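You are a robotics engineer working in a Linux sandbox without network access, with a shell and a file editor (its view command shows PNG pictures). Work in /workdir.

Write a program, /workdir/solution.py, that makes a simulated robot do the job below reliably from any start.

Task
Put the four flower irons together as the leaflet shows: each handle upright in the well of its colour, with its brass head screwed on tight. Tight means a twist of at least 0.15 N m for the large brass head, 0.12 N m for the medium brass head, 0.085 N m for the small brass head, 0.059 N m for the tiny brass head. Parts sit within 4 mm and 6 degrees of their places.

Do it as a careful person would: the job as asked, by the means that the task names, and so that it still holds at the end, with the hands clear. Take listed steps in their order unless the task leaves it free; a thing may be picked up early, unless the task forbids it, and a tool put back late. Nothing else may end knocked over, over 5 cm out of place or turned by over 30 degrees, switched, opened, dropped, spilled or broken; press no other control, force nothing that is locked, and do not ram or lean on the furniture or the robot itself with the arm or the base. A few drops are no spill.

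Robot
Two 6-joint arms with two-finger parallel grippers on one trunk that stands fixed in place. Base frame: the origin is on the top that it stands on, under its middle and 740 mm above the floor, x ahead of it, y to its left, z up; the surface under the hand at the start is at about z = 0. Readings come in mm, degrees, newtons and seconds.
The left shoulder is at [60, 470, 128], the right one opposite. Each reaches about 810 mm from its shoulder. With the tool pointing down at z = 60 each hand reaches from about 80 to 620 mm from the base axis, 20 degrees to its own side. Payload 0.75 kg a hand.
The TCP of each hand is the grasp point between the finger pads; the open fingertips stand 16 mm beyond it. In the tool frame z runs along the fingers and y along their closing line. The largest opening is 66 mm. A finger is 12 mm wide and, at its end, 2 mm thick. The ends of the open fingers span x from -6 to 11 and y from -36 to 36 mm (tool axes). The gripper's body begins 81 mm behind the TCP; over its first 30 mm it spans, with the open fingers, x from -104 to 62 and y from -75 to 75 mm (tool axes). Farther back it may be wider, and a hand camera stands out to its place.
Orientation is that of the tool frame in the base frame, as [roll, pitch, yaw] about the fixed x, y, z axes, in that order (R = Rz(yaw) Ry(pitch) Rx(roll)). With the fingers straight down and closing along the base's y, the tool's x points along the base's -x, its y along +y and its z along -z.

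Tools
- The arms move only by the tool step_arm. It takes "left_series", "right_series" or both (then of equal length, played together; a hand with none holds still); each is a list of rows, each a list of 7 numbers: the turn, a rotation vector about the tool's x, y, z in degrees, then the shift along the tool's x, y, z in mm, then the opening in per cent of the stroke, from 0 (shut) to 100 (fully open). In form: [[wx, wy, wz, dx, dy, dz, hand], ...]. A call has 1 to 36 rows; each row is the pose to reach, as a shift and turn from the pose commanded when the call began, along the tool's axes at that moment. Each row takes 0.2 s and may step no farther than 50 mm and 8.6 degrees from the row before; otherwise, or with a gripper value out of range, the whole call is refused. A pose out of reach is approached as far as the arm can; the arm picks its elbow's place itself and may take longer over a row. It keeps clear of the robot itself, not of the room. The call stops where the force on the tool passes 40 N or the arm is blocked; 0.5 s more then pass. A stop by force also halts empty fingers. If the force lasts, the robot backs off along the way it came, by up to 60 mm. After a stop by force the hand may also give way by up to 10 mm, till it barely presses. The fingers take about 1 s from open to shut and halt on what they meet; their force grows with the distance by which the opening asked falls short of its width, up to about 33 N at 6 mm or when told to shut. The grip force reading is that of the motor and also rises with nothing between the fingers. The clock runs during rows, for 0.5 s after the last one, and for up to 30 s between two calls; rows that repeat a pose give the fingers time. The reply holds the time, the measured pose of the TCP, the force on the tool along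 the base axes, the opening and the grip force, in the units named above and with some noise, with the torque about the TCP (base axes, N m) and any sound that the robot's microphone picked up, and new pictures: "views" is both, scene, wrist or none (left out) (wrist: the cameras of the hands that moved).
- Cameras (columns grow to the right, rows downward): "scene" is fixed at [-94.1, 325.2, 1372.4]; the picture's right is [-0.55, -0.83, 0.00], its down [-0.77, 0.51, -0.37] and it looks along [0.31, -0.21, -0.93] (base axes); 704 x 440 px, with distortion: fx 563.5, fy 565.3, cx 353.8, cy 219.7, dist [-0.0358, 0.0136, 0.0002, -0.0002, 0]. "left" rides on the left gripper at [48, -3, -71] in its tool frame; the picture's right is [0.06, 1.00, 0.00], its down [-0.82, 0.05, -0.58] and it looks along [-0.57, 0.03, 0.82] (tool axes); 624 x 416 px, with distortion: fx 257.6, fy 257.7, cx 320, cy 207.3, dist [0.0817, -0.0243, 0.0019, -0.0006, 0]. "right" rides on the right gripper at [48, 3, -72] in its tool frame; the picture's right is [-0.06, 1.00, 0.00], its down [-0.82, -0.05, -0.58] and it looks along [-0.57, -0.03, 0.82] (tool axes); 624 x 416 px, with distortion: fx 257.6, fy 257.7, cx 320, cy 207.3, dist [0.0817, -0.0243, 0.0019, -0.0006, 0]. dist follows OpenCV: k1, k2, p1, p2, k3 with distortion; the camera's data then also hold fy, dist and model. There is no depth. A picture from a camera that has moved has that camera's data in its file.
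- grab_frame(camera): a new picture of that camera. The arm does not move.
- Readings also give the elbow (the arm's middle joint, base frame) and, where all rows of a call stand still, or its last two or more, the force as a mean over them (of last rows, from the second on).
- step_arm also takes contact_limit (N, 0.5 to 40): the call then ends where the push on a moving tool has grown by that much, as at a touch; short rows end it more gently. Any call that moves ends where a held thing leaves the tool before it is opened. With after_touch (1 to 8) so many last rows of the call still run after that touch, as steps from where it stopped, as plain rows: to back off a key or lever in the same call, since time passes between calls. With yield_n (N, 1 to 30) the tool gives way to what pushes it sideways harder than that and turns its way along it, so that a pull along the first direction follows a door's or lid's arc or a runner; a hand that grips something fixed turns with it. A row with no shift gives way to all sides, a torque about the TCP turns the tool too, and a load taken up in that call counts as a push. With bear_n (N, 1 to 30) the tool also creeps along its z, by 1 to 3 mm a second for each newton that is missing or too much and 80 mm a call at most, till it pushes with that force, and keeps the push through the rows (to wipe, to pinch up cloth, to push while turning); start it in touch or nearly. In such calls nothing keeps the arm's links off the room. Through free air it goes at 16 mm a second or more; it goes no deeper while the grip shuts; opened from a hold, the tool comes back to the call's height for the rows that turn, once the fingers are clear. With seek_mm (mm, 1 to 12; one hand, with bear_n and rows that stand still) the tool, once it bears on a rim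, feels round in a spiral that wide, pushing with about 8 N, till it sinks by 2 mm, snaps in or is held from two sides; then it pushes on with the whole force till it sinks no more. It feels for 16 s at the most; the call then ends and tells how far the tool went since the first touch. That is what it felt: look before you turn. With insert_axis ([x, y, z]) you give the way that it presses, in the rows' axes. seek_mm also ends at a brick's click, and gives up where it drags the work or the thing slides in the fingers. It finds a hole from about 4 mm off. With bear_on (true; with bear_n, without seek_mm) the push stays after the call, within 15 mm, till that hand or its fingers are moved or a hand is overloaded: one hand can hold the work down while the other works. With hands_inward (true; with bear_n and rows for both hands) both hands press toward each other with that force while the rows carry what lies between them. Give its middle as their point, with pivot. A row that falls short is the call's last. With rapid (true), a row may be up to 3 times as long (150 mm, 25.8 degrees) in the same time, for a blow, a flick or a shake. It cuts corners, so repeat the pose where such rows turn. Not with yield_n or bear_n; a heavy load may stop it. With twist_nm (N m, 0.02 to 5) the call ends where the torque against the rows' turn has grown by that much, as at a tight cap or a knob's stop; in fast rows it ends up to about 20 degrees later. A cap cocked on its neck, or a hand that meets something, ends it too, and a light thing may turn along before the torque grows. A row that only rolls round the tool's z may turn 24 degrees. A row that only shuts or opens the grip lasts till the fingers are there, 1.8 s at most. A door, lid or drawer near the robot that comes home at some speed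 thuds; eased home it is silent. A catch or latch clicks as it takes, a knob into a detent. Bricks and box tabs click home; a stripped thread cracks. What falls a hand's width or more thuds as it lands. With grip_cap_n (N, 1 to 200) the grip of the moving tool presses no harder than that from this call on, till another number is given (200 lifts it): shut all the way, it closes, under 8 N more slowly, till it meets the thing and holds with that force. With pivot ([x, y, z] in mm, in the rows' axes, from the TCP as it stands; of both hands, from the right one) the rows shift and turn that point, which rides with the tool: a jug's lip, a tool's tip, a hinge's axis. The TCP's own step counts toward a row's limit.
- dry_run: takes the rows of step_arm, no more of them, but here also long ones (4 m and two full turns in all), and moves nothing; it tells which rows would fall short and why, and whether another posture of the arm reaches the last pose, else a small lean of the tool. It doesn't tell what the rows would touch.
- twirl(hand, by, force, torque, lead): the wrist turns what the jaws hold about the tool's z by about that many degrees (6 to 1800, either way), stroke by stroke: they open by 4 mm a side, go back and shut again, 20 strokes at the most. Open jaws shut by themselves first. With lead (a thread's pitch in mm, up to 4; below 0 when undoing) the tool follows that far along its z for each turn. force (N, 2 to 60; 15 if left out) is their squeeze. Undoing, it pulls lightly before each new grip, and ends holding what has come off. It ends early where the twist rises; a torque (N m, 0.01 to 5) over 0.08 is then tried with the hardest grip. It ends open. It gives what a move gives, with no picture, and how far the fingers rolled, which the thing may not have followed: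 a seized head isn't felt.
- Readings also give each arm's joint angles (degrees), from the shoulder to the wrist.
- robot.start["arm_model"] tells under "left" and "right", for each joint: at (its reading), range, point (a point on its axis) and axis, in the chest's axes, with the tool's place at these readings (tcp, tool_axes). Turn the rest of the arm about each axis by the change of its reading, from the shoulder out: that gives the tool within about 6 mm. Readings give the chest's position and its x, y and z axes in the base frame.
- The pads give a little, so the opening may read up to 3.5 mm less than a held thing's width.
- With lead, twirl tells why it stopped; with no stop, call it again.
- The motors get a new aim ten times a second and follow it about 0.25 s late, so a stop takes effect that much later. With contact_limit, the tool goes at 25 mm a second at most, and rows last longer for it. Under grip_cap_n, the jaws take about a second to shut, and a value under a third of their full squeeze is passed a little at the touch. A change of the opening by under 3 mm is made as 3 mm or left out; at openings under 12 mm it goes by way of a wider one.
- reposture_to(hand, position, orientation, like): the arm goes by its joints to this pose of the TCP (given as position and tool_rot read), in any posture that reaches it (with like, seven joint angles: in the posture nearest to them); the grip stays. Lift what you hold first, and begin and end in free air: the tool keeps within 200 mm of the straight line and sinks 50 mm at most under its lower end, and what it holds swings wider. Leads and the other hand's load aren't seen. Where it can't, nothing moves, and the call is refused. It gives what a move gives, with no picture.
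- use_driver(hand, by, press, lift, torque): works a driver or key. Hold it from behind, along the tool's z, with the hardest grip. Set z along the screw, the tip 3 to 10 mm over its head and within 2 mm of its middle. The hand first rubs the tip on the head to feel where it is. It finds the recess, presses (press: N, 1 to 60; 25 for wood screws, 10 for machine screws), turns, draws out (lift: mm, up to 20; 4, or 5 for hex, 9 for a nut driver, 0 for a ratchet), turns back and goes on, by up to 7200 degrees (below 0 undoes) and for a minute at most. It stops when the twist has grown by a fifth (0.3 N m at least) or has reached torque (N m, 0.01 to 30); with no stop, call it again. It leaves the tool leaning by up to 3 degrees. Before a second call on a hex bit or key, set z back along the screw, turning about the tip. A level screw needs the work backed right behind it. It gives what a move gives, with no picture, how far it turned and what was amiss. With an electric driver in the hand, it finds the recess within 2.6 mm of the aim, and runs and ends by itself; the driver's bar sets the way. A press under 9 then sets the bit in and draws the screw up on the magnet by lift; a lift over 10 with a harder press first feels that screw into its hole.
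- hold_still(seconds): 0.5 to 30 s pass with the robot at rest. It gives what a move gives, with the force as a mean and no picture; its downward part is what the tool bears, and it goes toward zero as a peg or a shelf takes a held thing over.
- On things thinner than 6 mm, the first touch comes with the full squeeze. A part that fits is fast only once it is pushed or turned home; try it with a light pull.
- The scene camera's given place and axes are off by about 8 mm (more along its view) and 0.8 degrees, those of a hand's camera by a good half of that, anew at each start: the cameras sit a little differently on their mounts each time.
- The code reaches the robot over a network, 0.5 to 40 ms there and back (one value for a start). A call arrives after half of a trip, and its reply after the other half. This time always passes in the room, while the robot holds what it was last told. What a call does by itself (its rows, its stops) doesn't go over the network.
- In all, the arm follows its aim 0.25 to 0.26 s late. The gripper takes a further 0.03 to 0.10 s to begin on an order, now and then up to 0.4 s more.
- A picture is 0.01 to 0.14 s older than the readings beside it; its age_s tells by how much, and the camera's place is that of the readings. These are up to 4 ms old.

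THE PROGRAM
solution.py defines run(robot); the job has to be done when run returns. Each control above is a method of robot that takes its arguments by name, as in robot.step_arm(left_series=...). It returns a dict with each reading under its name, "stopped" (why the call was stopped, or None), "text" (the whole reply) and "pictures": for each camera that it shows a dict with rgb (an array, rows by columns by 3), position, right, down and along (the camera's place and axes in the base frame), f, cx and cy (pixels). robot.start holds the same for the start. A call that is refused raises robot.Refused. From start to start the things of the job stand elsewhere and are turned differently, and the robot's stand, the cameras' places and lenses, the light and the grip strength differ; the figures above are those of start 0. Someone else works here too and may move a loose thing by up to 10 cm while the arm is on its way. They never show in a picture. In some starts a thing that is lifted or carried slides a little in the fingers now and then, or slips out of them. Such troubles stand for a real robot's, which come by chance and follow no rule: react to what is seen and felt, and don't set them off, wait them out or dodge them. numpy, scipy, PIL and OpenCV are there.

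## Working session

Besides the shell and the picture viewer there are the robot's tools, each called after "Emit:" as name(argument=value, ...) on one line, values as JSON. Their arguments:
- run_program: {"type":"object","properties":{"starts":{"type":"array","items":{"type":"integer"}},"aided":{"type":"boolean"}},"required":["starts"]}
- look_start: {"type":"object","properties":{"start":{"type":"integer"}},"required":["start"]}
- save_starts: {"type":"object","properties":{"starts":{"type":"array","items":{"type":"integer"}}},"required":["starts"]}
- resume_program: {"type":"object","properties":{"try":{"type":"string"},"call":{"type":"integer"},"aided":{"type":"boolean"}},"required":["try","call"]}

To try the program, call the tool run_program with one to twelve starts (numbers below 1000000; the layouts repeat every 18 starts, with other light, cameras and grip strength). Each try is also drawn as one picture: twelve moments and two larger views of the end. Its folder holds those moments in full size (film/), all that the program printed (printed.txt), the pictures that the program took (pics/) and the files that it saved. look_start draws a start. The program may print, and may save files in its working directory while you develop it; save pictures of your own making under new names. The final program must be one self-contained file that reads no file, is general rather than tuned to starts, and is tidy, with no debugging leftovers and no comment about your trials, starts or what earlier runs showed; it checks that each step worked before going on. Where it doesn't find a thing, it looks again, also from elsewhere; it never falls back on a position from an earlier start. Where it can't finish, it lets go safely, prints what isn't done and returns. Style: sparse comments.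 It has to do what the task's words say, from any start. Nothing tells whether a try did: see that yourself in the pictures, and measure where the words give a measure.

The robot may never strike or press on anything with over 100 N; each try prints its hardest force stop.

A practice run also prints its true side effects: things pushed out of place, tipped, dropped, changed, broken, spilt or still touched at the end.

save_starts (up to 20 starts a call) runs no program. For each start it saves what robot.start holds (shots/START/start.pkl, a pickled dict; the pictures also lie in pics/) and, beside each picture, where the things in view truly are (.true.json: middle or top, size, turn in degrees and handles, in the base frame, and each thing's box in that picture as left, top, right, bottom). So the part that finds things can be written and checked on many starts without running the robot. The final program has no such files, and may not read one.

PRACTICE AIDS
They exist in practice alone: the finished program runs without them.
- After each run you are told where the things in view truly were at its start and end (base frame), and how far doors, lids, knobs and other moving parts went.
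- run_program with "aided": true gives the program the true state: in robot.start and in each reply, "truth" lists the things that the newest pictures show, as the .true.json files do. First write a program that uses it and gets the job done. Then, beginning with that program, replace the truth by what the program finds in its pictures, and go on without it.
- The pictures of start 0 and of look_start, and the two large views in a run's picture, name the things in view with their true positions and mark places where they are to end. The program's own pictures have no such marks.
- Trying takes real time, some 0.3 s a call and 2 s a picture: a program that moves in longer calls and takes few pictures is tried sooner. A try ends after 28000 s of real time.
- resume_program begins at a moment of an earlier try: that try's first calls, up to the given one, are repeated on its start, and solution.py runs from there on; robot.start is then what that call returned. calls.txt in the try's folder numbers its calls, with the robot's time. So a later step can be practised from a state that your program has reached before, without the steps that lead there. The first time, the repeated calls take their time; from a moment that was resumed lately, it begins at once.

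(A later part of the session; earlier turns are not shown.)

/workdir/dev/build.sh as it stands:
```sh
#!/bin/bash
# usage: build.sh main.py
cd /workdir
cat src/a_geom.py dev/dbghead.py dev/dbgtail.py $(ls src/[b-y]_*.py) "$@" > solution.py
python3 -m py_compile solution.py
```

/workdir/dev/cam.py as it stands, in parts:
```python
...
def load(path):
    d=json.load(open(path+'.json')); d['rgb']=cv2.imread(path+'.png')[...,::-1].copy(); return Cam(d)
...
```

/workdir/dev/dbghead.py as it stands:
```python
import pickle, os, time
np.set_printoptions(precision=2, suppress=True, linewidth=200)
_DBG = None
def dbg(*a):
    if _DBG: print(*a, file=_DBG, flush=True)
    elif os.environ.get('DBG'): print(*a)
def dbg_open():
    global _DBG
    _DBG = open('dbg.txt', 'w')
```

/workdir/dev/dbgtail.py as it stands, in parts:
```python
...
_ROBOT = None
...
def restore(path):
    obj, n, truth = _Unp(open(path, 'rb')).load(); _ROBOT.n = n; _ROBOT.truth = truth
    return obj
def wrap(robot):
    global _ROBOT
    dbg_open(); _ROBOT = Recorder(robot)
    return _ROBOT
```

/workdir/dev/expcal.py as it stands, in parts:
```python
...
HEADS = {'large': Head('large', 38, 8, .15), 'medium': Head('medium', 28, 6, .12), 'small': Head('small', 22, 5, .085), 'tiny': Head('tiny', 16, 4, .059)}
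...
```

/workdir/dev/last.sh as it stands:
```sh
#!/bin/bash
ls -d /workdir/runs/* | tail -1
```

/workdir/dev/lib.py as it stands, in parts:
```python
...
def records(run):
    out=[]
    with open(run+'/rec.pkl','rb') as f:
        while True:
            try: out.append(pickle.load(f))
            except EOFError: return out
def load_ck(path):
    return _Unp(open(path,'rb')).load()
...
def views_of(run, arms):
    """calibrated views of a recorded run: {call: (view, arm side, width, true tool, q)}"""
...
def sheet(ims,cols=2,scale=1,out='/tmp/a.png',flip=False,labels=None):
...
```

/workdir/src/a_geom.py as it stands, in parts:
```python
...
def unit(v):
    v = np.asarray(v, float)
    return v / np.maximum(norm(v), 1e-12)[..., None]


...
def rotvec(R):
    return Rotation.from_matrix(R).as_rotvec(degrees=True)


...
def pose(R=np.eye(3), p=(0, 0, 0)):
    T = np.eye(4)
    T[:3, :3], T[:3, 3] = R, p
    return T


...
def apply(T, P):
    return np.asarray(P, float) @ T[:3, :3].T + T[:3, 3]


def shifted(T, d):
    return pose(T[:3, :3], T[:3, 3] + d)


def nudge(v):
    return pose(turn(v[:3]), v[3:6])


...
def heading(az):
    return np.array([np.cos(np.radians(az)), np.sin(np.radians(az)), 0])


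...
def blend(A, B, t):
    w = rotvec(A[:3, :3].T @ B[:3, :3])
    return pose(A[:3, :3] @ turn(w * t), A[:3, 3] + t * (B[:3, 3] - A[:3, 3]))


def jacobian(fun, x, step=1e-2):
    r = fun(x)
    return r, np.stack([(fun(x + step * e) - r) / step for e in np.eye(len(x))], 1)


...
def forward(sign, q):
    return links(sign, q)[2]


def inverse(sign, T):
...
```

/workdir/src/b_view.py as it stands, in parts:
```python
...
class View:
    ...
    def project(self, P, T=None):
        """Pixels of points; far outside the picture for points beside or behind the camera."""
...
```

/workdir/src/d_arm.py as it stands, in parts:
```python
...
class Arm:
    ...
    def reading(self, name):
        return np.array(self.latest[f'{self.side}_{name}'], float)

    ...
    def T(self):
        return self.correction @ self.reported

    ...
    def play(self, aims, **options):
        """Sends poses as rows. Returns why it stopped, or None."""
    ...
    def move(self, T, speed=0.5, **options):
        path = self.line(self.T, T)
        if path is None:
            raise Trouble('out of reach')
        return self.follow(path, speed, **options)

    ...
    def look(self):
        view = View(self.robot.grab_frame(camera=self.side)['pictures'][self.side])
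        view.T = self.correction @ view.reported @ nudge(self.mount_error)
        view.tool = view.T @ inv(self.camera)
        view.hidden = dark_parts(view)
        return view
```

```bash
cd /workdir && cat dev/mont.py; ls runs/019_start0/pics | head -40; head -60 runs/019_start0/dbg.txt | cut -c1-250
```

```text
import sys,cv2,numpy as np
# usage: mont.py out cols scale rot files...
out,cols,sc,rot=sys.argv[1],int(sys.argv[2]),float(sys.argv[3]),int(sys.argv[4])
ims=[]
for f in sys.argv[5:]:
    crop=None
    if '@' in f: f,c=f.split('@'); crop=[int(x) for x in c.split(',')]
    im=cv2.imread(f)
    if crop: im=im[crop[1]:crop[3],crop[0]:crop[2]]
    if rot: im=im[::-1,::-1]
    im=cv2.resize(im,None,fx=sc,fy=sc,interpolation=cv2.INTER_CUBIC if sc>1 else cv2.INTER_AREA)
    cv2.putText(im,f.split('/')[-1][:-4],(3,12),0,0.45,(0,255,255),1)
    ims.append(im)
h=max(i.shape[0] for i in ims); w=max(i.shape[1] for i in ims)
W=np.zeros((h*((len(ims)+cols-1)//cols),w*cols,3),np.uint8)
for k,i in enumerate(ims): W[h*(k//cols):h*(k//cols)+i.shape[0],w*(k%cols):w*(k%cols)+i.shape[1]]=i
cv2.imwrite(out,W)
079_right.json
079_right.png
080_right.json
080_right.png
081_left.json
081_left.png
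083_right.json
083_right.png
084_left.json
084_left.png
086_right.json
086_right.png
087_left.json
087_left.png
090_right.json
090_right.png
091_left.json
091_left.png
093_right.json
093_right.png
094_left.json
094_left.png
096_right.json
096_right.png
097_left.json
097_left.png
099_right.json
099_right.png
100_left.json
100_left.png
103_right.json
103_right.png
104_left.json
104_left.png
106_right.json
106_right.png
107_left.json
107_left.png
109_right.json
109_right.png
# offset [0, 0]
   [call 64 picture {'camera': 'right'}]
   [call 65 picture {'camera': 'left'}]
#   tip-bore [-4.65  0.61 17.51] head [330.0, 53.0, 203.0] -149.0 1 handle [334.0, 52.0, 76.0] -106.0 0 w 26.0
   right 2 rows at [338.62  47.91 219.49] lag [-3.92 -0.2   4.89] F [-0.7  0.7  0.2] w 26.0 32.5 t 90.0  
   [call 67 picture {'camera': 'right'}]
   [call 68 picture {'camera': 'left'}]
#   tip-bore [-1.65 -2.39  5.51] head [333.0, 50.0, 191.0] -149.0 1 handle [334.0, 52.0, 76.0] -106.0 0 w 26.0
   right 1 rows at [339.95  48.76 216.7 ] lag [-4.49 -2.72 -1.96] F [-1.7 -5.1 -0.8] w 26.0 32.6 t 90.8  
   [call 70 picture {'camera': 'right'}]
   [call 71 picture {'camera': 'left'}]
#   tip-bore [ 0.35 -1.39  2.51] head [335.0, 51.0, 188.0] -149.0 1 handle [334.0, 52.0, 76.0] -106.0 0 w 26.0
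   SAID t: 108.8 ; right joints allow a turn about the tool's z of: [240.0, -100.0] ; the right tool went since the first touch: [3.3, 2.2, -2.6]
        left [324.3, 42.0, 94.9] [178.0, 78.8, 144.6] F [-1.73, 1.13, 6.56] M [-0.01, 0.06, -0.06] w 21.0 33.3
        right [337.0, 57.4, 212.9] [175.6, -73.3, 46.5] F [-0.05, 0.52, 5.93] M [-0.08, 0.11, 0.05] w 24.6 33.3
# took 18.0
   [call 73 picture {'camera': 'right'}]
   [call 74 picture {'camera': 'left'}]
#   tip-bore [ 1.7   1.22 -0.47] head [337.0, 54.0, 185.0] -149.0 2 handle [334.0, 52.0, 76.0] -106.0 0 w 24.6
   right 5 rows at [345.24  58.2  215.3 ] lag [ -0.29   2.28 -32.31] F [ 1.1  1.  -3.6] w 24.6 33.1 t 110.4  
# offset [3, 0]
   [call 76 picture {'camera': 'right'}]
   [call 77 picture {'camera': 'left'}]
#   tip-bore [0.4  3.44 4.61] head [337.0, 57.0, 190.0] -149.0 4 handle [334.0, 52.0, 76.0] -106.0 0 w 24.6
   right 1 rows at [346.28  54.23 225.19] lag [ -3.99   6.21 -25.48] F [ 2.   4.3 -2.8] w 24.6 32.6 t 111.2  
   [call 79 picture {'camera': 'right'}]
   [call 80 picture {'camera': 'left'}]
#   tip-bore [ 2.07 -0.21 13.56] head [338.0, 53.0, 199.0] -148.0 3 handle [334.0, 52.0, 76.0] -106.0 0 w 24.6
   right 2 rows at [346.72  53.39 223.79] lag [-4.52  3.31 -9.97] F [-0.4 -1.3  0. ] w 24.6 32.9 t 112.2  
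   [call 82 picture {'camera': 'right'}]
   [call 83 picture {'camera': 'left'}]
#   tip-bore [ 3.71  0.2  12.53] head [339.0, 53.0, 198.0] -148.0 2 handle [334.0, 52.0, 76.0] -106.0 0 w 24.6
   SAID t: 130.3 ; right joints allow a turn about the tool's z of: [240.0, -110.0] ; the right tool went since the first touch: [-2.8, -0.7, -0.7]
        left [324.2, 41.9, 94.8] [177.7, 78.8, 144.2] F [-2.02, 1.51, 6.56] M [0.17, -0.03, 0.01] w 21.0 33.3
        right [337.0, 55.1, 212.1] [176.1, -73.8, 47.0] F [0.29, -0.21, 5.98] M [0.21, -0.02, -0.06] w 24.4 32.9
# took 18.10000000000001
   [call 85 picture {'camera': 'right'}]
   [call 86 picture {'camera': 'left'}]
#   tip-bore [ 2.36 -1.4  -0.49] head [337.0, 51.0, 185.0] -148.0 1 handle [334.0, 52.0, 76.0] -106.0 0 w 24.4
   right 7 rows at [352.23  43.04 227.73] lag [  7.17  -5.73 -32.04] F [ 0.2  0.7 -4.5] w 24.4 32.5 t 132.3  
# offset [0, 3]
   [call 88 picture {'camera': 'right'}]
   [call 89 picture {'camera': 'left'}]
#   tip-bore [  8.7  -10.78  17.53] head [344.0, 42.0, 203.0] -149.0 2 handle [334.0, 52.0, 76.0] -106.0 0 w 24.4
   right 4 rows at [343.24  54.29 222.19] lag [ 10.67 -11.88 -16.27] F [-1.8 -4.7 -0.6] w 24.4 33.2 t 133.7  
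   [call 91 picture {'camera': 'right'}]
   [call 92 picture {'camera': 'left'}]
#   tip-bore [-0.3   1.22 11.53] head [335.0, 54.0, 197.0] -149.0 2 handle [334.0, 52.0, 76.0] -106.0 0 w 24.4
   right 1 rows at [344.13  55.9  217.6 ] lag [ 11.81 -11.98 -15.71] F [-0.9 -5.4 -0.8] w 24.4 33.0 t 134.5  
   [call 94 picture {'camera': 'right'}]
   [call 95 picture {'camera': 'left'}]
#   tip-bore [0.7  3.22 6.53] head [336.0, 56.0, 192.0] -149.0 2 handle [334.0, 52.0, 76.0] -106.0 0 w 24.4
   SAID t: 152.7 ; right joints allow a turn about the tool's z of: [240.0, -110.0] ; the right tool went since the first touch: [-4.5, -4.4, -0.5]
        left [324.2, 41.9, 94.8] [177.8, 78.8, 144.4] F [-2.07, 1.43, 6.55] M [0.13, -0.03, 0.08] w 21.0 32.9
        right [331.4, 57.7, 212.0] [177.4, -75.1, 45.6] F [0.44, 0.2, 5.92] M [0.2, -0.03, -0.05] w 24.1 33.2
# took 18.19999999999999
   [call 97 picture {'camera': 'right'}]
   [call 98 picture {'camera': 'left'}]
#   tip-bore [-2.64  1.6  -0.49] head [332.0, 54.0, 185.0] -148.0 1 handle [334.0, 52.0, 76.0] -106.0 0 w 24.1
   right 7 rows at [348.84  49.62 229.32] lag [  8.65  -6.36 -31.93] F [-0.6 -0.2 -4.6] w 24.1 33.4 t 154.7  
```

```bash
cd /workdir && P=runs/019_start0/pics; ls $P | wc -l; cat > /tmp/v.py <<'EOF'
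exec(open('/workdir/dev/lib.py').read())
arms, stand, hold, g, top = load_ck('/workdir/runs/017_start0/ck_over_63.pkl')[0]
V=views_of('/workdir/runs/019_start0',arms)
ims=[];lab=[]
for n in list(V)[4:8]+list(V)[14:16]+list(V)[22:24]:
    v=V[n]; uv=v.project(top); ims.append(cv2.getRectSubPix(v.rgb,(90,90),tuple(map(float,uv)))); lab.append(f'{n} {v.side}')
sheet(ims,4,4,labels=lab)
sheet([V[list(V)[6]].rgb,V[list(V)[7]].rgb],2,1,'/tmp/b.png')
EOF
python3 /tmp/v.py
```

```text
114
```

View /tmp/a.png

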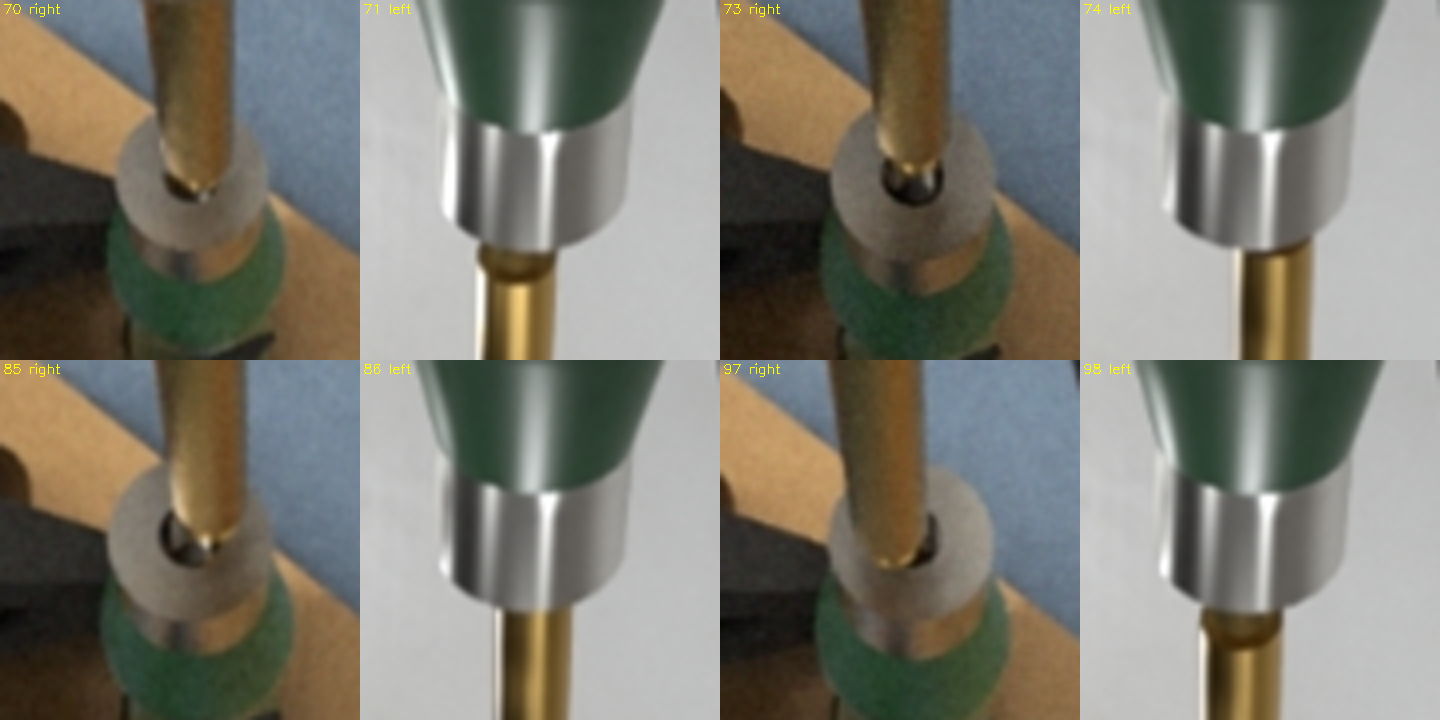

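View /tmp/b.png

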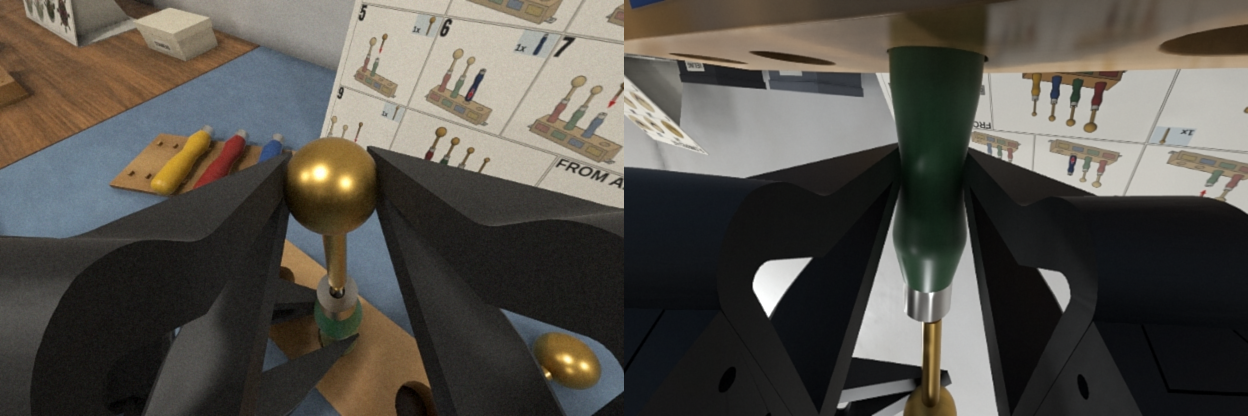

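```bash
cd /workdir && cat > /tmp/v.py <<'EOF'
exec(open('/workdir/dev/lib.py').read())
import sys
def RT(r,s): return pose(Rotation.from_euler('xyz', r[s+'_tool_rot'], degrees=True).as_matrix(), r[s+'_position'])
rows=[]
for run in ['runs/007_start0','runs/004_start0','runs/004_start2','runs/005_start0','runs/006_start0','runs/003_start0']:
  rec=records(run); st=rec[0][3]
  if 'left_position' not in st or st['t']>0: continue
  aim={s:RT(st,s) for s in('left','right')}
  for n,name,kw,r in rec[1:]:
    if name!='step_arm': continue
    for s,sg in(('left',-1),('right',1)):
        if s+'_series' in kw:
            aim[s]=aim[s]@nudge(np.array(kw[s+'_series'][-1][:6]))
            if r['stopped']: aim[s]=RT(r,s); continue
            qa=inverse(sg,aim[s]); q=np.delete(r[s+'_joint angles'],2)
            if qa is None: continue
            _,J=jacobian(lambda v: np.r_[forward(sg,q+v)[:3,3]/1000, np.radians(rotvec(forward(sg,q+v)[:3,:3]@forward(sg,q)[:3,:3].T))],np.zeros(6),1e-3)
            J=J*180/np.pi
            tau=-J.T@np.r_[r[s+'_wrist_force'],r[s+'_ft_torque']]
            rows.append(np.r_[qa-q,tau,q])
rows=np.array(rows); rows=rows[abs(rows[:,:6]).max(1)<3]; print(len(rows))
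for j in range(6):
    x,y=rows[:,j],rows[:,6+j]; p=np.polyfit(x,y,1); print(j,'k Nm/deg',p,'res',np.std(y-np.polyval(p,x)),'lag range',np.percentile(x,[5,50,95]),'tau',np.percentile(y,[5,50,95]))
EOF
python3 /tmp/v.py
```

```text
Traceback (most recent call last):
  File "/tmp/v.py", line 6, in <module>
    rec=records(run); st=rec[0][3]
  File "<string>", line 8, in records
FileNotFoundError: [Errno 2] No such file or directory: 'runs/004_start0/rec.pkl'
```

```bash
cd /workdir && ls runs/*/rec.pkl; sed -i "s#for run in .*#for run in [os.path.dirname(f) for f in glob.glob('runs/*/rec.pkl')]:#" /tmp/v.py; sed -i "s#  if 'left_position' not in st or st\['t'\]>0: continue#  if 'left_position' not in st or st['t']>0: continue\n  print(run)#" /tmp/v.py; python3 /tmp/v.py
```

```text
runs/007_start0/rec.pkl
runs/008_start0/rec.pkl
runs/009_start0/rec.pkl
runs/010_start0/rec.pkl
runs/011_start0/rec.pkl
runs/012_start0/rec.pkl
runs/013_start0/rec.pkl
runs/014_start0/rec.pkl
runs/015_start0/rec.pkl
runs/016_start0/rec.pkl
runs/017_start0/rec.pkl
runs/018_start0/rec.pkl
runs/019_start0/rec.pkl
runs/007_start0
48
0 k Nm/deg [ 0.07 -0.06] res 0.3133263320890461 lag range [-0.35  0.11  0.81] tau [-0.48 -0.11  0.44]
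1 k Nm/deg [ 0.34 -0.06] res 0.43869775458938365 lag range [-1.03  0.24  0.6 ] tau [-0.8   0.    0.61]
2 k Nm/deg [ 0.52 -0.06] res 1.1356186343271455 lag range [-1.23 -0.24  0.73] tau [-1.85  0.01  1.37]
3 k Nm/deg [-0.01 -0.04] res 0.14605015202650096 lag range [-0.95  0.15  0.55] tau [-0.26 -0.02  0.2 ]
4 k Nm/deg [ 0.04 -0.12] res 0.7312848490103111 lag range [-0.46  0.12  0.75] tau [-1.31 -0.06  0.92]
5 k Nm/deg [ 0.08 -0.03] res 0.047361666749297086 lag range [-0.69  0.06  1.35] tau [-0.09 -0.04  0.1 ]
```

```bash
cd /workdir && cat > dev/e8.py <<'EOF'
def run(robot):
    robot = wrap(robot)
    arms, stand, hold, g, top = restore('/workdir/runs/017_start0/ck_over_63.pkl'); L, R = arms
    h = HEADS['medium']; tip = apply(g, [0, 0, h.length])
    A = shifted(R.aim, 10 * Z)
    rng = np.random.default_rng(0)
    for name, lift, n in (('up20', [0, 0, 20], 4), ('up30', [0, 0, 30], 6), ('slant', [8, 8, 25], 5), ('joint', None, 5)):
        dbg('#', name); first = None
        for off in ([0, 0], [0, 0], [0, 0], [1, 0], [2, 0], [0, 0], [0, 1], [0, 2], [-1, -1], [0, 0], [-.5, .5], [0, 0]):
            B = shifted(A, [*off, 0])
            if lift is None:
                q = inverse(1, B); dq = inverse(1, shifted(B, 25 * Z)) - q; dq = np.sign(dq) * np.maximum(abs(dq), 1.2)
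                rows = [forward(1, q + dq)] * 3 + [forward(1, q + dq * k / n) for k in range(n - 1, -1, -1)]
            else:
                rows = [shifted(B, lift)] * 3 + [shifted(B, np.array(lift) * k / n) for k in range(n - 1, -1, -1)]
            R.play(rows)
            p = apply(R.T, tip) - [*off, 0]; first = p if first is None else first
            dbg('#   ', off, p - first, inverse(1, B) - R.motors)
EOF
dev/build.sh dev/expcal.py dev/e8.py
```

```text
(no output)
```

Emit:
resume_program(try="017_start0", call=63, aided=true)

```text
start 0: the program ran to its end; ended at 190 s after 48 calls; force stops 0; side effects: fi handle green is still touched; fi head is still touched; picture: runs/020_start0/film.png
truly, at the start (base frame, mm): red iron handle middle [411.0, 320.0, 22.0], turned -64.0 degrees; green iron handle middle [359.0, 428.0, 22.0], turned -64.0 degrees; blue iron handle middle [437.0, 266.0, 22.0], turned -64.0 degrees; yellow iron handle middle [385.0, 374.0, 22.0], turned -64.0 degrees; large brass head middle [412.0, -74.0, 13.0], turned 155.0 degrees; medium brass head middle [416.0, -367.0, 10.0], turned 67.0 degrees; small brass head middle [407.0, -187.0, 8.0], turned -17.0 degrees; tiny brass head middle [237.0, -330.0, 45.0], turned -100.0 degrees; drilled block middle [242.0, -300.0, 21.0], turned -100.0 degrees; leaflet middle [627.0, 37.0, 133.0], turned -89.0 degrees; handle rest middle [398.0, 347.0, 7.0], turned -64.0 degrees
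truly, at the end (base frame, mm): red iron handle middle [411.0, 320.0, 22.0], turned -64.0 degrees; green iron handle middle [334.0, 52.0, 76.0], turned -106.0 degrees; blue iron handle middle [437.0, 266.0, 22.0], turned -64.0 degrees; yellow iron handle middle [385.0, 374.0, 22.0], turned -64.0 degrees; large brass head middle [412.0, -74.0, 13.0], turned 155.0 degrees; medium brass head middle [331.0, 51.0, 211.0], turned -149.0 degrees; small brass head middle [407.0, -187.0, 8.0], turned -17.0 degrees; leaflet middle [627.0, 37.0, 133.0], turned -89.0 degrees; handle rest middle [398.0, 347.0, 7.0], turned -64.0 degrees; drilled block middle [242.0, -300.0, 21.0], turned -100.0 degrees
```

```bash
cd /workdir && grep -E '^#|SAID' $(dev/last.sh)/dbg.txt | cut -c1-600
```

```text
# up20
#    [0, 0] [0. 0. 0.] [-0.36  0.38  0.08  0.43 -0.31 -0.01]
#    [0, 0] [ 0.92 -0.32 -0.4 ] [-0.26  0.28  0.08  0.53 -0.21 -0.11]
#    [0, 0] [ 0.68 -1.06 -1.22] [-0.26  0.28 -0.02  0.33 -0.31  0.09]
#    [1, 0] [-0.03 -1.19 -1.84] [-0.39  0.33 -0.3   0.84 -0.33 -0.58]
#    [2, 0] [2.19 0.19 0.15] [-0.12  0.19  0.42  0.36 -0.15  0.05]
#    [0, 0] [ 4.48 -2.41 -2.77] [ 0.04  0.08  0.08  0.73 -0.51 -0.41]
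#    [0, 1] [ 3.93 -2.24 -1.15] [-0.02  0.25  0.02  0.68 -0.47 -0.37]
#    [0, 2] [ 4.34 -2.43  0.37] [ 0.02  0.32  0.17  0.33 -0.42  0.08]
#    [-1, -1] [ 4.12 -2.58 -4.  ] [ 0.03 -0.04  0.01  0.37 -0.43  0.01]
#    [0, 0] [ 3.23 -1.63 -0.63] [-0.06  0.18  0.18  0.43 -0.51 -0.11]
#    [-0.5, 0.5] [ 3.4  -2.06 -1.32] [ 0.03  0.24 -0.01  0.5  -0.33 -0.06]
#    [0, 0] [ 3.03 -0.68 -0.3 ] [-0.06  0.18  0.28  0.33 -0.31  0.09]
# up30
#    [0, 0] [0. 0. 0.] [-0.16  0.48 -0.22  0.53 -0.41 -0.21]
#    [0, 0] [0.1  2.45 0.04] [-0.16  0.08  0.28  0.43 -0.31 -0.01]
#    [0, 0] [-0.07  0.98  0.12] [-0.16  0.38 -0.02  0.63 -0.31 -0.31]
#    [1, 0] [-0.82  2.05 -0.89] [-0.29  0.13 -0.    0.84 -0.43 -0.48]
#    [2, 0] [-2.13  3.12 -0.32] [-0.32  0.19  0.12  0.66 -0.35 -0.35]
#    [0, 0] [ 0.47  0.81 -0.77] [-0.06  0.28 -0.02  0.83 -0.41 -0.51]
#    [0, 1] [0.41 0.6  0.01] [-0.12  0.35 -0.18  0.78 -0.37 -0.47]
#    [0, 2] [0.57 0.86 0.43] [-0.08  0.32  0.07  0.53 -0.32 -0.22]
#    [-1, -1] [ 0.97  0.9  -1.01] [-0.07  0.16 -0.09  0.87 -0.43 -0.59]
#    [0, 0] [ 0.08  1.62 -0.18] [-0.16  0.18  0.18  0.53 -0.41 -0.21]
#    [-0.5, 0.5] [ 0.42  0.38 -1.1 ] [-0.07  0.24 -0.11  0.8  -0.43 -0.46]
#    [0, 0] [-0.2   2.36  0.25] [-0.16  0.18  0.18  0.43 -0.31 -0.11]
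# slant
#    [0, 0] [0. 0. 0.] [ 0.14 -0.22 -0.02  0.63 -0.21 -0.41]
#    [0, 0] [1.45 0.53 0.72] [ 0.24 -0.42  0.28  0.43 -0.21 -0.01]
#    [0, 0] [1.14 0.64 0.22] [ 0.24 -0.42  0.28  0.53 -0.11 -0.11]
#    [1, 0] [ 0.64 -0.73 -1.3 ] [ 0.21 -0.37 -0.    0.44 -0.23 -0.08]
#    [2, 0] [0.4  0.59 1.15] [ 0.18 -0.31  0.22  0.56 -0.15 -0.25]
#    [0, 0] [-0.41  0.12 -1.24] [ 0.04 -0.42 -0.02  0.63 -0.21 -0.41]
#    [0, 1] [ 0.45 -0.03  0.91] [ 0.18 -0.25  0.12  0.48 -0.17 -0.07]
#    [0, 2] [-0.11 -0.26  1.71] [ 0.12 -0.08 -0.03  0.53 -0.12 -0.12]
#    [-1, -1] [ 0.09  0.25 -2.75] [ 0.13 -0.64  0.11  0.57 -0.23 -0.19]
#    [0, 0] [1.43 0.57 0.4 ] [ 0.24 -0.42  0.28  0.53 -0.01 -0.11]
#    [-0.5, 0.5] [0.33 0.28 0.39] [ 0.13 -0.36  0.29  0.2  -0.23  0.14]
#    [0, 0] [ 0.61 -0.52 -2.24] [ 0.14 -0.42 -0.12  0.73 -0.21 -0.41]
# joint
#    [0, 0] [0. 0. 0.] [ 0.14  0.28  0.08  0.13 -0.31  0.09]
#    [0, 0] [-0.59  0.07  0.12] [ 0.14  0.38 -0.22  1.03 -0.21 -0.71]
#    [0, 0] [-1.22  1.63 -0.09] [ 0.04  0.18  0.18  0.43 -0.31 -0.41]
#    [1, 0] [-3.52  0.55 -2.59] [-0.09  0.23 -0.3   0.44 -0.13 -0.08]
#    [2, 0] [-3.01  0.42  1.52] [-0.22  0.49 -0.08  0.36 -0.65 -0.05]
#    [0, 0] [-3.73  1.65  0.01] [-0.16  0.38 -0.02 -0.07 -0.11  0.09]
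#    [0, 1] [-2.24  0.26  2.5 ] [-0.12  0.55  0.12 -0.12 -0.57  0.33]
#    [0, 2] [-2.87 -0.27 -0.65] [-0.18  0.42 -0.33  0.53 -0.52 -0.32]
#    [-1, -1] [-0.9   0.77  1.13] [-0.17  0.16  0.41 -0.23 -0.83  0.61]
#    [0, 0] [-2.03  1.1  -0.27] [-0.26  0.18  0.08  0.53 -0.81 -0.31]
#    [-0.5, 0.5] [-1.9   1.6   0.97] [-0.17  0.24  0.19  0.6  -0.53 -0.36]
#    [0, 0] [-3.86  1.99 -0.42] [-0.26  0.18  0.08 -0.07 -0.31  0.29]
```

```bash
cd /workdir && cat > dev/e8.py <<'EOF'
def run(robot):
    robot = wrap(robot)
    arms, stand, hold, g, top = restore('/workdir/runs/017_start0/ck_over_63.pkl'); L, R = arms
    h = HEADS['medium']; tip = apply(g, [0, 0, h.length])
    def state(say=True):
        R.look(); t = _ROBOT.truth; a, b = t['medium brass head'], t['green iron handle']
        ax = heading(a['yaw']) * np.sin(np.radians(a['tilt'])) - Z * np.cos(np.radians(a['tilt']))
        tp = np.array(a['centre']) + 43.5 * ax; d = tp - np.array(b['centre']) - 66 * Z
        if say: dbg('#   tip-bore', d, 'head', a['centre'], a['yaw'], a['tilt'], 'handle', b['centre'], b['yaw'], b['tilt'], 'w', R.width)
        return d
    fwd = unit(R.T[:3, 2] * [1, 1, 0]); side = np.cross(Z, fwd)
    for off in ([-3, 0], [-3, 2], [-3, -2], [-4, 1], [-2, 3]):
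        dbg('# offset', off); off = off[0] * fwd + off[1] * side
        d = state(); R.move(shifted(R.T, off + 22 * Z - d), .25)
        d = state(); R.move(shifted(R.T, off + 5 * Z - d), .25)
        d = state(); zero = apply(R.T, tip) - d; sag = R.sag.copy()
        A = shifted(R.aim, (-d[2] - 6) * Z); R.play([blend(R.aim, A, k / 3) for k in (1, 2, 3)])
        d = state(); zero = apply(R.T, tip) - d
        for k in range(14):
            a = 3.5 * (-1) ** k
            P = [shifted(A, fwd * 1. * (k + j / 3)) @ nudge([0, 0, a * (2 * j / 3 - 1) if k else a * j / 3, 0, 0, 0]) for j in (1, 2, 3)]
            R.play(P); e = apply(R.T, tip) - zero; t = state(False)
            dbg('#     ', k, np.array([e @ fwd, e @ side, e[2]]), 'true', np.array([t @ fwd, t @ side, t[2]]), 'F', R.reading('wrist_force'), R.width)
            if e[2] < -2.5: break
        R.play([shifted(R.aim, -6 * Z)] * 2); state()
        R.sag = sag; R.move(shifted(R.T, 25 * Z), .2)
EOF
dev/build.sh dev/expcal.py dev/e8.py
```

```text
(no output)
```

Emit:
resume_program(try="017_start0", call=63, aided=true)

```text
start 0: the program ran to its end; ended at 131 s after 60 calls; force stops 0; side effects: fi handle green is still touched; fi head is still touched; picture: runs/021_start0/film.png
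truly, at the start (base frame, mm): red iron handle middle [411.0, 320.0, 22.0], turned -64.0 degrees; green iron handle middle [359.0, 428.0, 22.0], turned -64.0 degrees; blue iron handle middle [437.0, 266.0, 22.0], turned -64.0 degrees; yellow iron handle middle [385.0, 374.0, 22.0], turned -64.0 degrees; large brass head middle [412.0, -74.0, 13.0], turned 155.0 degrees; medium brass head middle [416.0, -367.0, 10.0], turned 67.0 degrees; small brass head middle [407.0, -187.0, 8.0], turned -17.0 degrees; tiny brass head middle [237.0, -330.0, 45.0], turned -100.0 degrees; drilled block middle [242.0, -300.0, 21.0], turned -100.0 degrees; leaflet middle [627.0, 37.0, 133.0], turned -89.0 degrees; handle rest middle [398.0, 347.0, 7.0], turned -64.0 degrees
truly, at the end (base frame, mm): red iron handle middle [411.0, 320.0, 22.0], turned -64.0 degrees; green iron handle middle [333.0, 31.0, 188.0], turned -109.0 degrees; blue iron handle middle [437.0, 266.0, 22.0], turned -64.0 degrees; yellow iron handle middle [385.0, 374.0, 22.0], turned -64.0 degrees; large brass head middle [412.0, -74.0, 13.0], turned 155.0 degrees; medium brass head middle [333.0, 34.0, 292.0], turned -159.0 degrees; small brass head middle [407.0, -187.0, 8.0], turned -17.0 degrees; leaflet middle [627.0, 37.0, 133.0], turned -89.0 degrees; handle rest middle [398.0, 347.0, 7.0], turned -64.0 degrees; drilled block middle [242.0, -300.0, 21.0], turned -100.0 degrees
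```

```bash
cd /workdir && grep -E '^#|SAID' $(dev/last.sh)/dbg.txt | cut -c1-600
```

```text
# offset [-3, 0]
#   tip-bore [-4.65  0.61 16.51] head [330.0, 53.0, 202.0] -149.0 1 handle [334.0, 52.0, 76.0] -106.0 0 w 26.0
#   tip-bore [-3.65 -4.39 17.51] head [331.0, 48.0, 203.0] -149.0 1 handle [334.0, 52.0, 76.0] -106.0 0 w 26.0
#   tip-bore [-1.  -1.   9.5] head [333.0, 51.0, 195.0] -149.0 0 handle [334.0, 52.0, 76.0] -106.0 0 w 26.0
#   tip-bore [ 0.  -1.  -5.5] head [334.0, 51.0, 180.0] -149.0 0 handle [334.0, 52.0, 76.0] -106.0 0 w 26.0
#      0 [-0.21  1.73 -5.99] true [-0.64 -0.77 -5.5 ] F [0.2 0.1 1.4] 25.8
#   tip-bore [ 0.   0.  -5.5] head [334.0, 52.0, 180.0] -151.0 0 handle [334.0, 52.0, 76.0] -106.0 0 w 25.8
# offset [-3, 2]
#   tip-bore [-1.  -1.  -5.5] head [333.0, 51.0, 180.0] -151.0 0 handle [334.0, 52.0, 76.0] -106.0 0 w 25.8
#   tip-bore [-1.67 -1.36 -5.49] head [332.0, 50.0, 181.0] -152.0 1 handle [333.0, 51.0, 77.0] -106.0 1 w 25.8
#   tip-bore [-0.68 -1.34 -5.49] head [334.0, 50.0, 189.0] -153.0 1 handle [334.0, 51.0, 85.0] -106.0 1 w 25.8
#   tip-bore [-0.68 -1.34 -5.49] head [334.0, 50.0, 189.0] -153.0 1 handle [334.0, 51.0, 85.0] -106.0 1 w 25.8
#      0 [-0.5   0.57 -6.48] true [-1.26 -1.99 -5.49] F [-0.3 -3.5 -1.6] 25.5
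#   tip-bore [ 1.31 -2.32 -5.49] head [336.0, 50.0, 188.0] -155.0 1 handle [334.0, 52.0, 84.0] -106.0 1 w 25.5
# offset [-3, -2]
#   tip-bore [ 0.31 -1.31 -4.49] head [335.0, 50.0, 194.0] -156.0 1 handle [334.0, 51.0, 89.0] -106.0 1 w 25.5
#   tip-bore [ 1.31 -2.31 -5.49] head [336.0, 50.0, 199.0] -156.0 1 handle [334.0, 52.0, 95.0] -106.0 1 w 25.5
#   tip-bore [ 0.31 -2.31 -5.49] head [335.0, 49.0, 200.0] -156.0 1 handle [334.0, 51.0, 96.0] -106.0 1 w 25.5
#   tip-bore [ 0.31 -3.31 -5.49] head [335.0, 48.0, 201.0] -156.0 1 handle [334.0, 51.0, 97.0] -106.0 1 w 25.5
#      0 [-0.95 -1.58 -3.83] true [-1.89 -2.72 -5.49] F [  1.3   3.4 -11. ] 25.5
#   tip-bore [ 0.3  -3.3  -5.49] head [335.0, 48.0, 203.0] -157.0 1 handle [334.0, 51.0, 99.0] -106.0 1 w 25.2
# offset [-4, 1]
#   tip-bore [-1.4  -3.59 -5.47] head [334.0, 47.0, 207.0] -157.0 2 handle [334.0, 50.0, 103.0] -106.0 2 w 25.2
#   tip-bore [-1.   1.  -5.5] head [336.0, 47.0, 223.0] -157.0 0 handle [337.0, 46.0, 119.0] -106.0 0 w 25.2
#   tip-bore [-2.69 -0.31 -5.49] head [332.0, 43.0, 231.0] -156.0 1 handle [334.0, 43.0, 127.0] -107.0 1 w 25.2
#   tip-bore [-2.69  0.69 -5.49] head [332.0, 43.0, 232.0] -156.0 1 handle [334.0, 42.0, 128.0] -107.0 1 w 25.2
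#      0 [-0.25  4.05 -4.03] true [-1.49  0.87 -5.49] F [  2.2   5.1 -12. ] 25.2
#   tip-bore [-2.7  -0.3  -4.49] head [333.0, 43.0, 235.0] -157.0 1 handle [335.0, 43.0, 130.0] -107.0 1 w 25.2
# offset [-2, 3]
#   tip-bore [-3.4   2.41 -5.47] head [334.0, 41.0, 254.0] -157.0 2 handle [336.0, 38.0, 150.0] -108.0 2 w 24.9
#   tip-bore [-3.4   2.41 -5.47] head [334.0, 41.0, 257.0] -157.0 2 handle [336.0, 38.0, 153.0] -108.0 2 w 24.9
#   tip-bore [-3.4   2.41 -5.47] head [332.0, 38.0, 265.0] -157.0 2 handle [334.0, 35.0, 161.0] -108.0 2 w 24.9
#   tip-bore [-3.4   2.41 -5.47] head [332.0, 38.0, 266.0] -157.0 2 handle [334.0, 35.0, 162.0] -108.0 2 w 24.9
#      0 [ 0.56  3.55 -4.33] true [-0.07  1.01 -5.49] F [  1.5   0.7 -13.4] 24.9
#   tip-bore [-0.71  1.73 -5.49] head [335.0, 37.0, 268.0] -159.0 1 handle [335.0, 35.0, 164.0] -108.0 1 w 24.9
```

```bash
cd /workdir && sed -i 's/for off in (\[-3, 0\], \[-3, 2\], \[-3, -2\], \[-4, 1\], \[-2, 3\]):/for off in ([-5, 2],):/' dev/e8.py && dev/build.sh dev/expcal.py dev/e8.py
```

```text
(no output)
```

Emit:
resume_program(try="017_start0", call=63, aided=true)

```text
start 0: the program ran to its end; ended at 108 s after 32 calls; force stops 0; side effects: fi handle green is still touched; fi head is still touched; picture: runs/022_start0/film.png
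truly, at the start (base frame, mm): red iron handle middle [411.0, 320.0, 22.0], turned -64.0 degrees; green iron handle middle [359.0, 428.0, 22.0], turned -64.0 degrees; blue iron handle middle [437.0, 266.0, 22.0], turned -64.0 degrees; yellow iron handle middle [385.0, 374.0, 22.0], turned -64.0 degrees; large brass head middle [412.0, -74.0, 13.0], turned 155.0 degrees; medium brass head middle [416.0, -367.0, 10.0], turned 67.0 degrees; small brass head middle [407.0, -187.0, 8.0], turned -17.0 degrees; tiny brass head middle [237.0, -330.0, 45.0], turned -100.0 degrees; drilled block middle [242.0, -300.0, 21.0], turned -100.0 degrees; leaflet middle [627.0, 37.0, 133.0], turned -89.0 degrees; handle rest middle [398.0, 347.0, 7.0], turned -64.0 degrees
truly, at the end (base frame, mm): red iron handle middle [411.0, 320.0, 22.0], turned -64.0 degrees; green iron handle middle [334.0, 52.0, 76.0], turned -106.0 degrees; blue iron handle middle [437.0, 266.0, 22.0], turned -64.0 degrees; yellow iron handle middle [385.0, 374.0, 22.0], turned -64.0 degrees; large brass head middle [412.0, -74.0, 13.0], turned 155.0 degrees; medium brass head middle [336.0, 54.0, 200.0], turned -150.0 degrees; small brass head middle [407.0, -187.0, 8.0], turned -17.0 degrees; leaflet middle [627.0, 37.0, 133.0], turned -89.0 degrees; handle rest middle [398.0, 347.0, 7.0], turned -64.0 degrees; drilled block middle [242.0, -300.0, 21.0], turned -100.0 degrees
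```

```bash
cd /workdir && grep -E '^#|SAID' $(dev/last.sh)/dbg.txt | cut -c1-600
```

```text
# offset [-5, 2]
#   tip-bore [-4.65  0.61 16.51] head [330.0, 53.0, 202.0] -149.0 1 handle [334.0, 52.0, 76.0] -106.0 0 w 26.0
#   tip-bore [-5.65 -4.39 17.51] head [329.0, 48.0, 203.0] -149.0 1 handle [334.0, 52.0, 76.0] -106.0 0 w 26.0
#   tip-bore [-5.65 -1.39 10.51] head [329.0, 51.0, 196.0] -149.0 1 handle [334.0, 52.0, 76.0] -106.0 0 w 26.0
#   tip-bore [-4.65 -0.39 -0.49] head [330.0, 52.0, 185.0] -149.0 1 handle [334.0, 52.0, 76.0] -106.0 0 w 26.0
#      0 [-2.21  2.87 -0.67] true [-4.42  0.92 -0.44] F [-0.6 -1.   4.5] 26.0
#      1 [-3.44  2.52 -0.53] true [-5.44  4.26 -0.44] F [-2.7  0.1  4.4] 26.0
#      2 [-1.2   2.24 -0.8 ] true [-4.42  0.92 -0.44] F [-0.5 -4.1  5. ] 26.0
#      3 [-1.45  0.65 -0.8 ] true [-4.66  3.07 -0.39] F [-1.6 -1.   3.8] 26.0
#      4 [ 1.84  0.65 -1.15] true [-4.36 -0.61 -0.26] F [-1.7 -5.8  4.2] 26.0
#      5 [ 1.51  0.67 -1.22] true [-4.    3.35 -0.33] F [-2.  -2.2  3.5] 26.0
#      6 [ 4.08  0.61 -1.59] true [-4.33 -1.13 -0.18] F [ 0.3 -3.9  5.1] 25.8
#      7 [ 2.49 -0.08 -1.29] true [-4.73  2.92 -0.18] F [-2.8 -3.4  3.3] 25.8
#      8 [ 5.06 -0.19 -1.97] true [-4.31 -1.64 -0.08] F [-1.  -5.1  3.2] 25.8
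#      9 [ 5.14 -0.43 -2.01] true [-4.71  2.38 -0.08] F [-0.5 -2.4  3.1] 25.8
#      10 [ 7.66 -0.57 -2.51] true [-4.38 -1.25  0.16] F [ 0.2 -3.7  4. ] 25.8
#   tip-bore [-2.83 -3.52 -0.55] head [339.0, 53.0, 184.0] -150.0 12 handle [334.0, 52.0, 76.0] -106.0 0 w 25.8
```

```bash
cd /workdir && cat dev/plot.py; ls shots/0 shots/0/pics; python3 -c "
import json
for t in json.load(open('shots/0/pics/000_scene.true.json')): print(t)
" | cut -c1-400
```

```text
import numpy as np, cv2
def plot(panels,out='/tmp/a.png',cols=3,w=480,h=280):
    ims=[]
    C=[(200,0,0),(0,0,220),(0,150,0),(0,140,220),(160,0,160),(90,90,90)]
    for title,series in panels:
        im=np.full((h,w,3),255,np.uint8)
        X=np.concatenate([np.asarray(s[0],float) for s in series]); Y=np.concatenate([np.asarray(s[1],float) for s in series])
        x0,x1,y0,y1=X.min(),X.max()+1e-9,Y.min(),Y.max()+1e-9
        f=lambda x,y:(int(50+(x-x0)/(x1-x0)*(w-60)),int(h-20-(y-y0)/(y1-y0)*(h-45)))
        for t in np.linspace(0,1,5):
            y=y0+t*(y1-y0); cv2.line(im,f(x0,y),f(x1,y),(225,225,225)); cv2.putText(im,'%.3g'%y,(2,f(x0,y)[1]+4),0,.38,(0,0,0))
            x=x0+t*(x1-x0); cv2.putText(im,'%.3g'%x,(f(x,y0)[0]-15,h-4),0,.38,(0,0,0))
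        for k,s in enumerate(series):
            pts=[f(x,y) for x,y in zip(s[0],s[1])]
            if len(s)<3: 
                for a,b in zip(pts,pts[1:]): cv2.line(im,a,b,C[k%6],1,cv2.LINE_AA)
            for a in pts: cv2.circle(im,a,2,C[k%6],-1)
        cv2.putText(im,title,(55,14),0,.45,(0,0,0)); ims.append(im)
    while len(ims)%cols: ims.append(np.full((h,w,3),255,np.uint8))
    cv2.imwrite(out,np.vstack([np.hstack(ims[i:i+cols]) for i in range(0,len(ims),cols)]))
shots/0:
pics
start.pkl

shots/0/pics:
000_left.json
000_left.png
000_left.true.json
000_right.json
000_right.png
000_right.true.json
000_scene.json
000_scene.png
000_scene.true.json
time_s
things
```

```bash
cd /workdir && python3 -c "
import json
for t in json.load(open('shots/0/pics/000_scene.true.json'))['things']: print(t)
" | cut -c1-500; python3 dev/mont.py /tmp/a.png 3 0.9 0 $(for i in 0 1 2 3 4 5 6 7 8; do echo shots/$i/pics/000_scene.png; done); python3 dev/mont.py /tmp/b.png 3 0.9 0 $(for i in 9 10 11 12 13 14 15 16 17; do echo shots/$i/pics/000_scene.png; done)
```

```text
{'name': 'red iron handle', 'centre': [411.0, 320.0, 22.0], 'size': [28.0, 28.0, 132.0], 'yaw': -64.0, 'tilt': 90, 'foot_top_z': [4.0, 39.0], 'box': [217, 243, 253, 273]}
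{'name': 'green iron handle', 'centre': [359.0, 428.0, 22.0], 'size': [28.0, 28.0, 132.0], 'yaw': -64.0, 'tilt': 90, 'foot_top_z': [4.0, 39.0], 'box': [188, 283, 236, 318]}
{'name': 'blue iron handle', 'centre': [437.0, 266.0, 22.0], 'size': [28.0, 28.0, 132.0], 'yaw': -64.0, 'tilt': 90, 'foot_top_z': [4.0, 39.0], 'box': [231, 225, 262, 248]}
{'name': 'yellow iron handle', 'centre': [385.0, 374.0, 22.0], 'size': [28.0, 28.0, 132.0], 'yaw': -64.0, 'tilt': 90, 'foot_top_z': [4.0, 39.0], 'box': [203, 263, 247, 297]}
{'name': 'large brass head', 'centre': [412.0, -74.0, 13.0], 'size': [38.0, 38.0, 96.0], 'yaw': 155.0, 'tilt': 79, 'foot_top_z': [-15.0, 41.0], 'box': [362, 166, 375, 197]}
{'name': 'medium brass head', 'centre': [416.0, -367.0, 10.0], 'size': [28.0, 28.0, 86.0], 'yaw': 67.0, 'tilt': 81, 'foot_top_z': [-11.0, 30.0]}
{'name': 'small brass head', 'centre': [407.0, -187.0, 8.0], 'size': [22.0, 22.0, 80.0], 'yaw': -17.0, 'tilt': 83, 'foot_top_z': [-8.0, 23.0], 'box': [405, 171, 413, 178]}
{'name': 'tiny brass head', 'centre': [237.0, -330.0, 45.0], 'size': [16.0, 16.0, 74.0], 'yaw': -100.0, 'tilt': 0, 'foot_top_z': [8.0, 82.0], 'box': [487, 173, 494, 183]}
{'name': 'drilled block', 'centre': [242.0, -300.0, 21.0], 'size': [240.0, 70.0, 42.0], 'yaw': -100.0, 'tilt': 0, 'foot_top_z': [0.0, 42.0], 'box': [429, 159, 524, 220]}
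{'name': 'leaflet', 'centre': [627.0, 37.0, 133.0], 'size': [420.0, 193.0, 265.0], 'yaw': -89.0, 'tilt': 0, 'foot_top_z': [0.0, 265.0], 'box': [193, 36, 376, 212]}
{'name': 'handle rest', 'centre': [398.0, 347.0, 7.0], 'size': [250.0, 120.0, 13.0], 'yaw': -64.0, 'tilt': 0, 'foot_top_z': [0.0, 14.0], 'box': [186, 221, 266, 324]}
```

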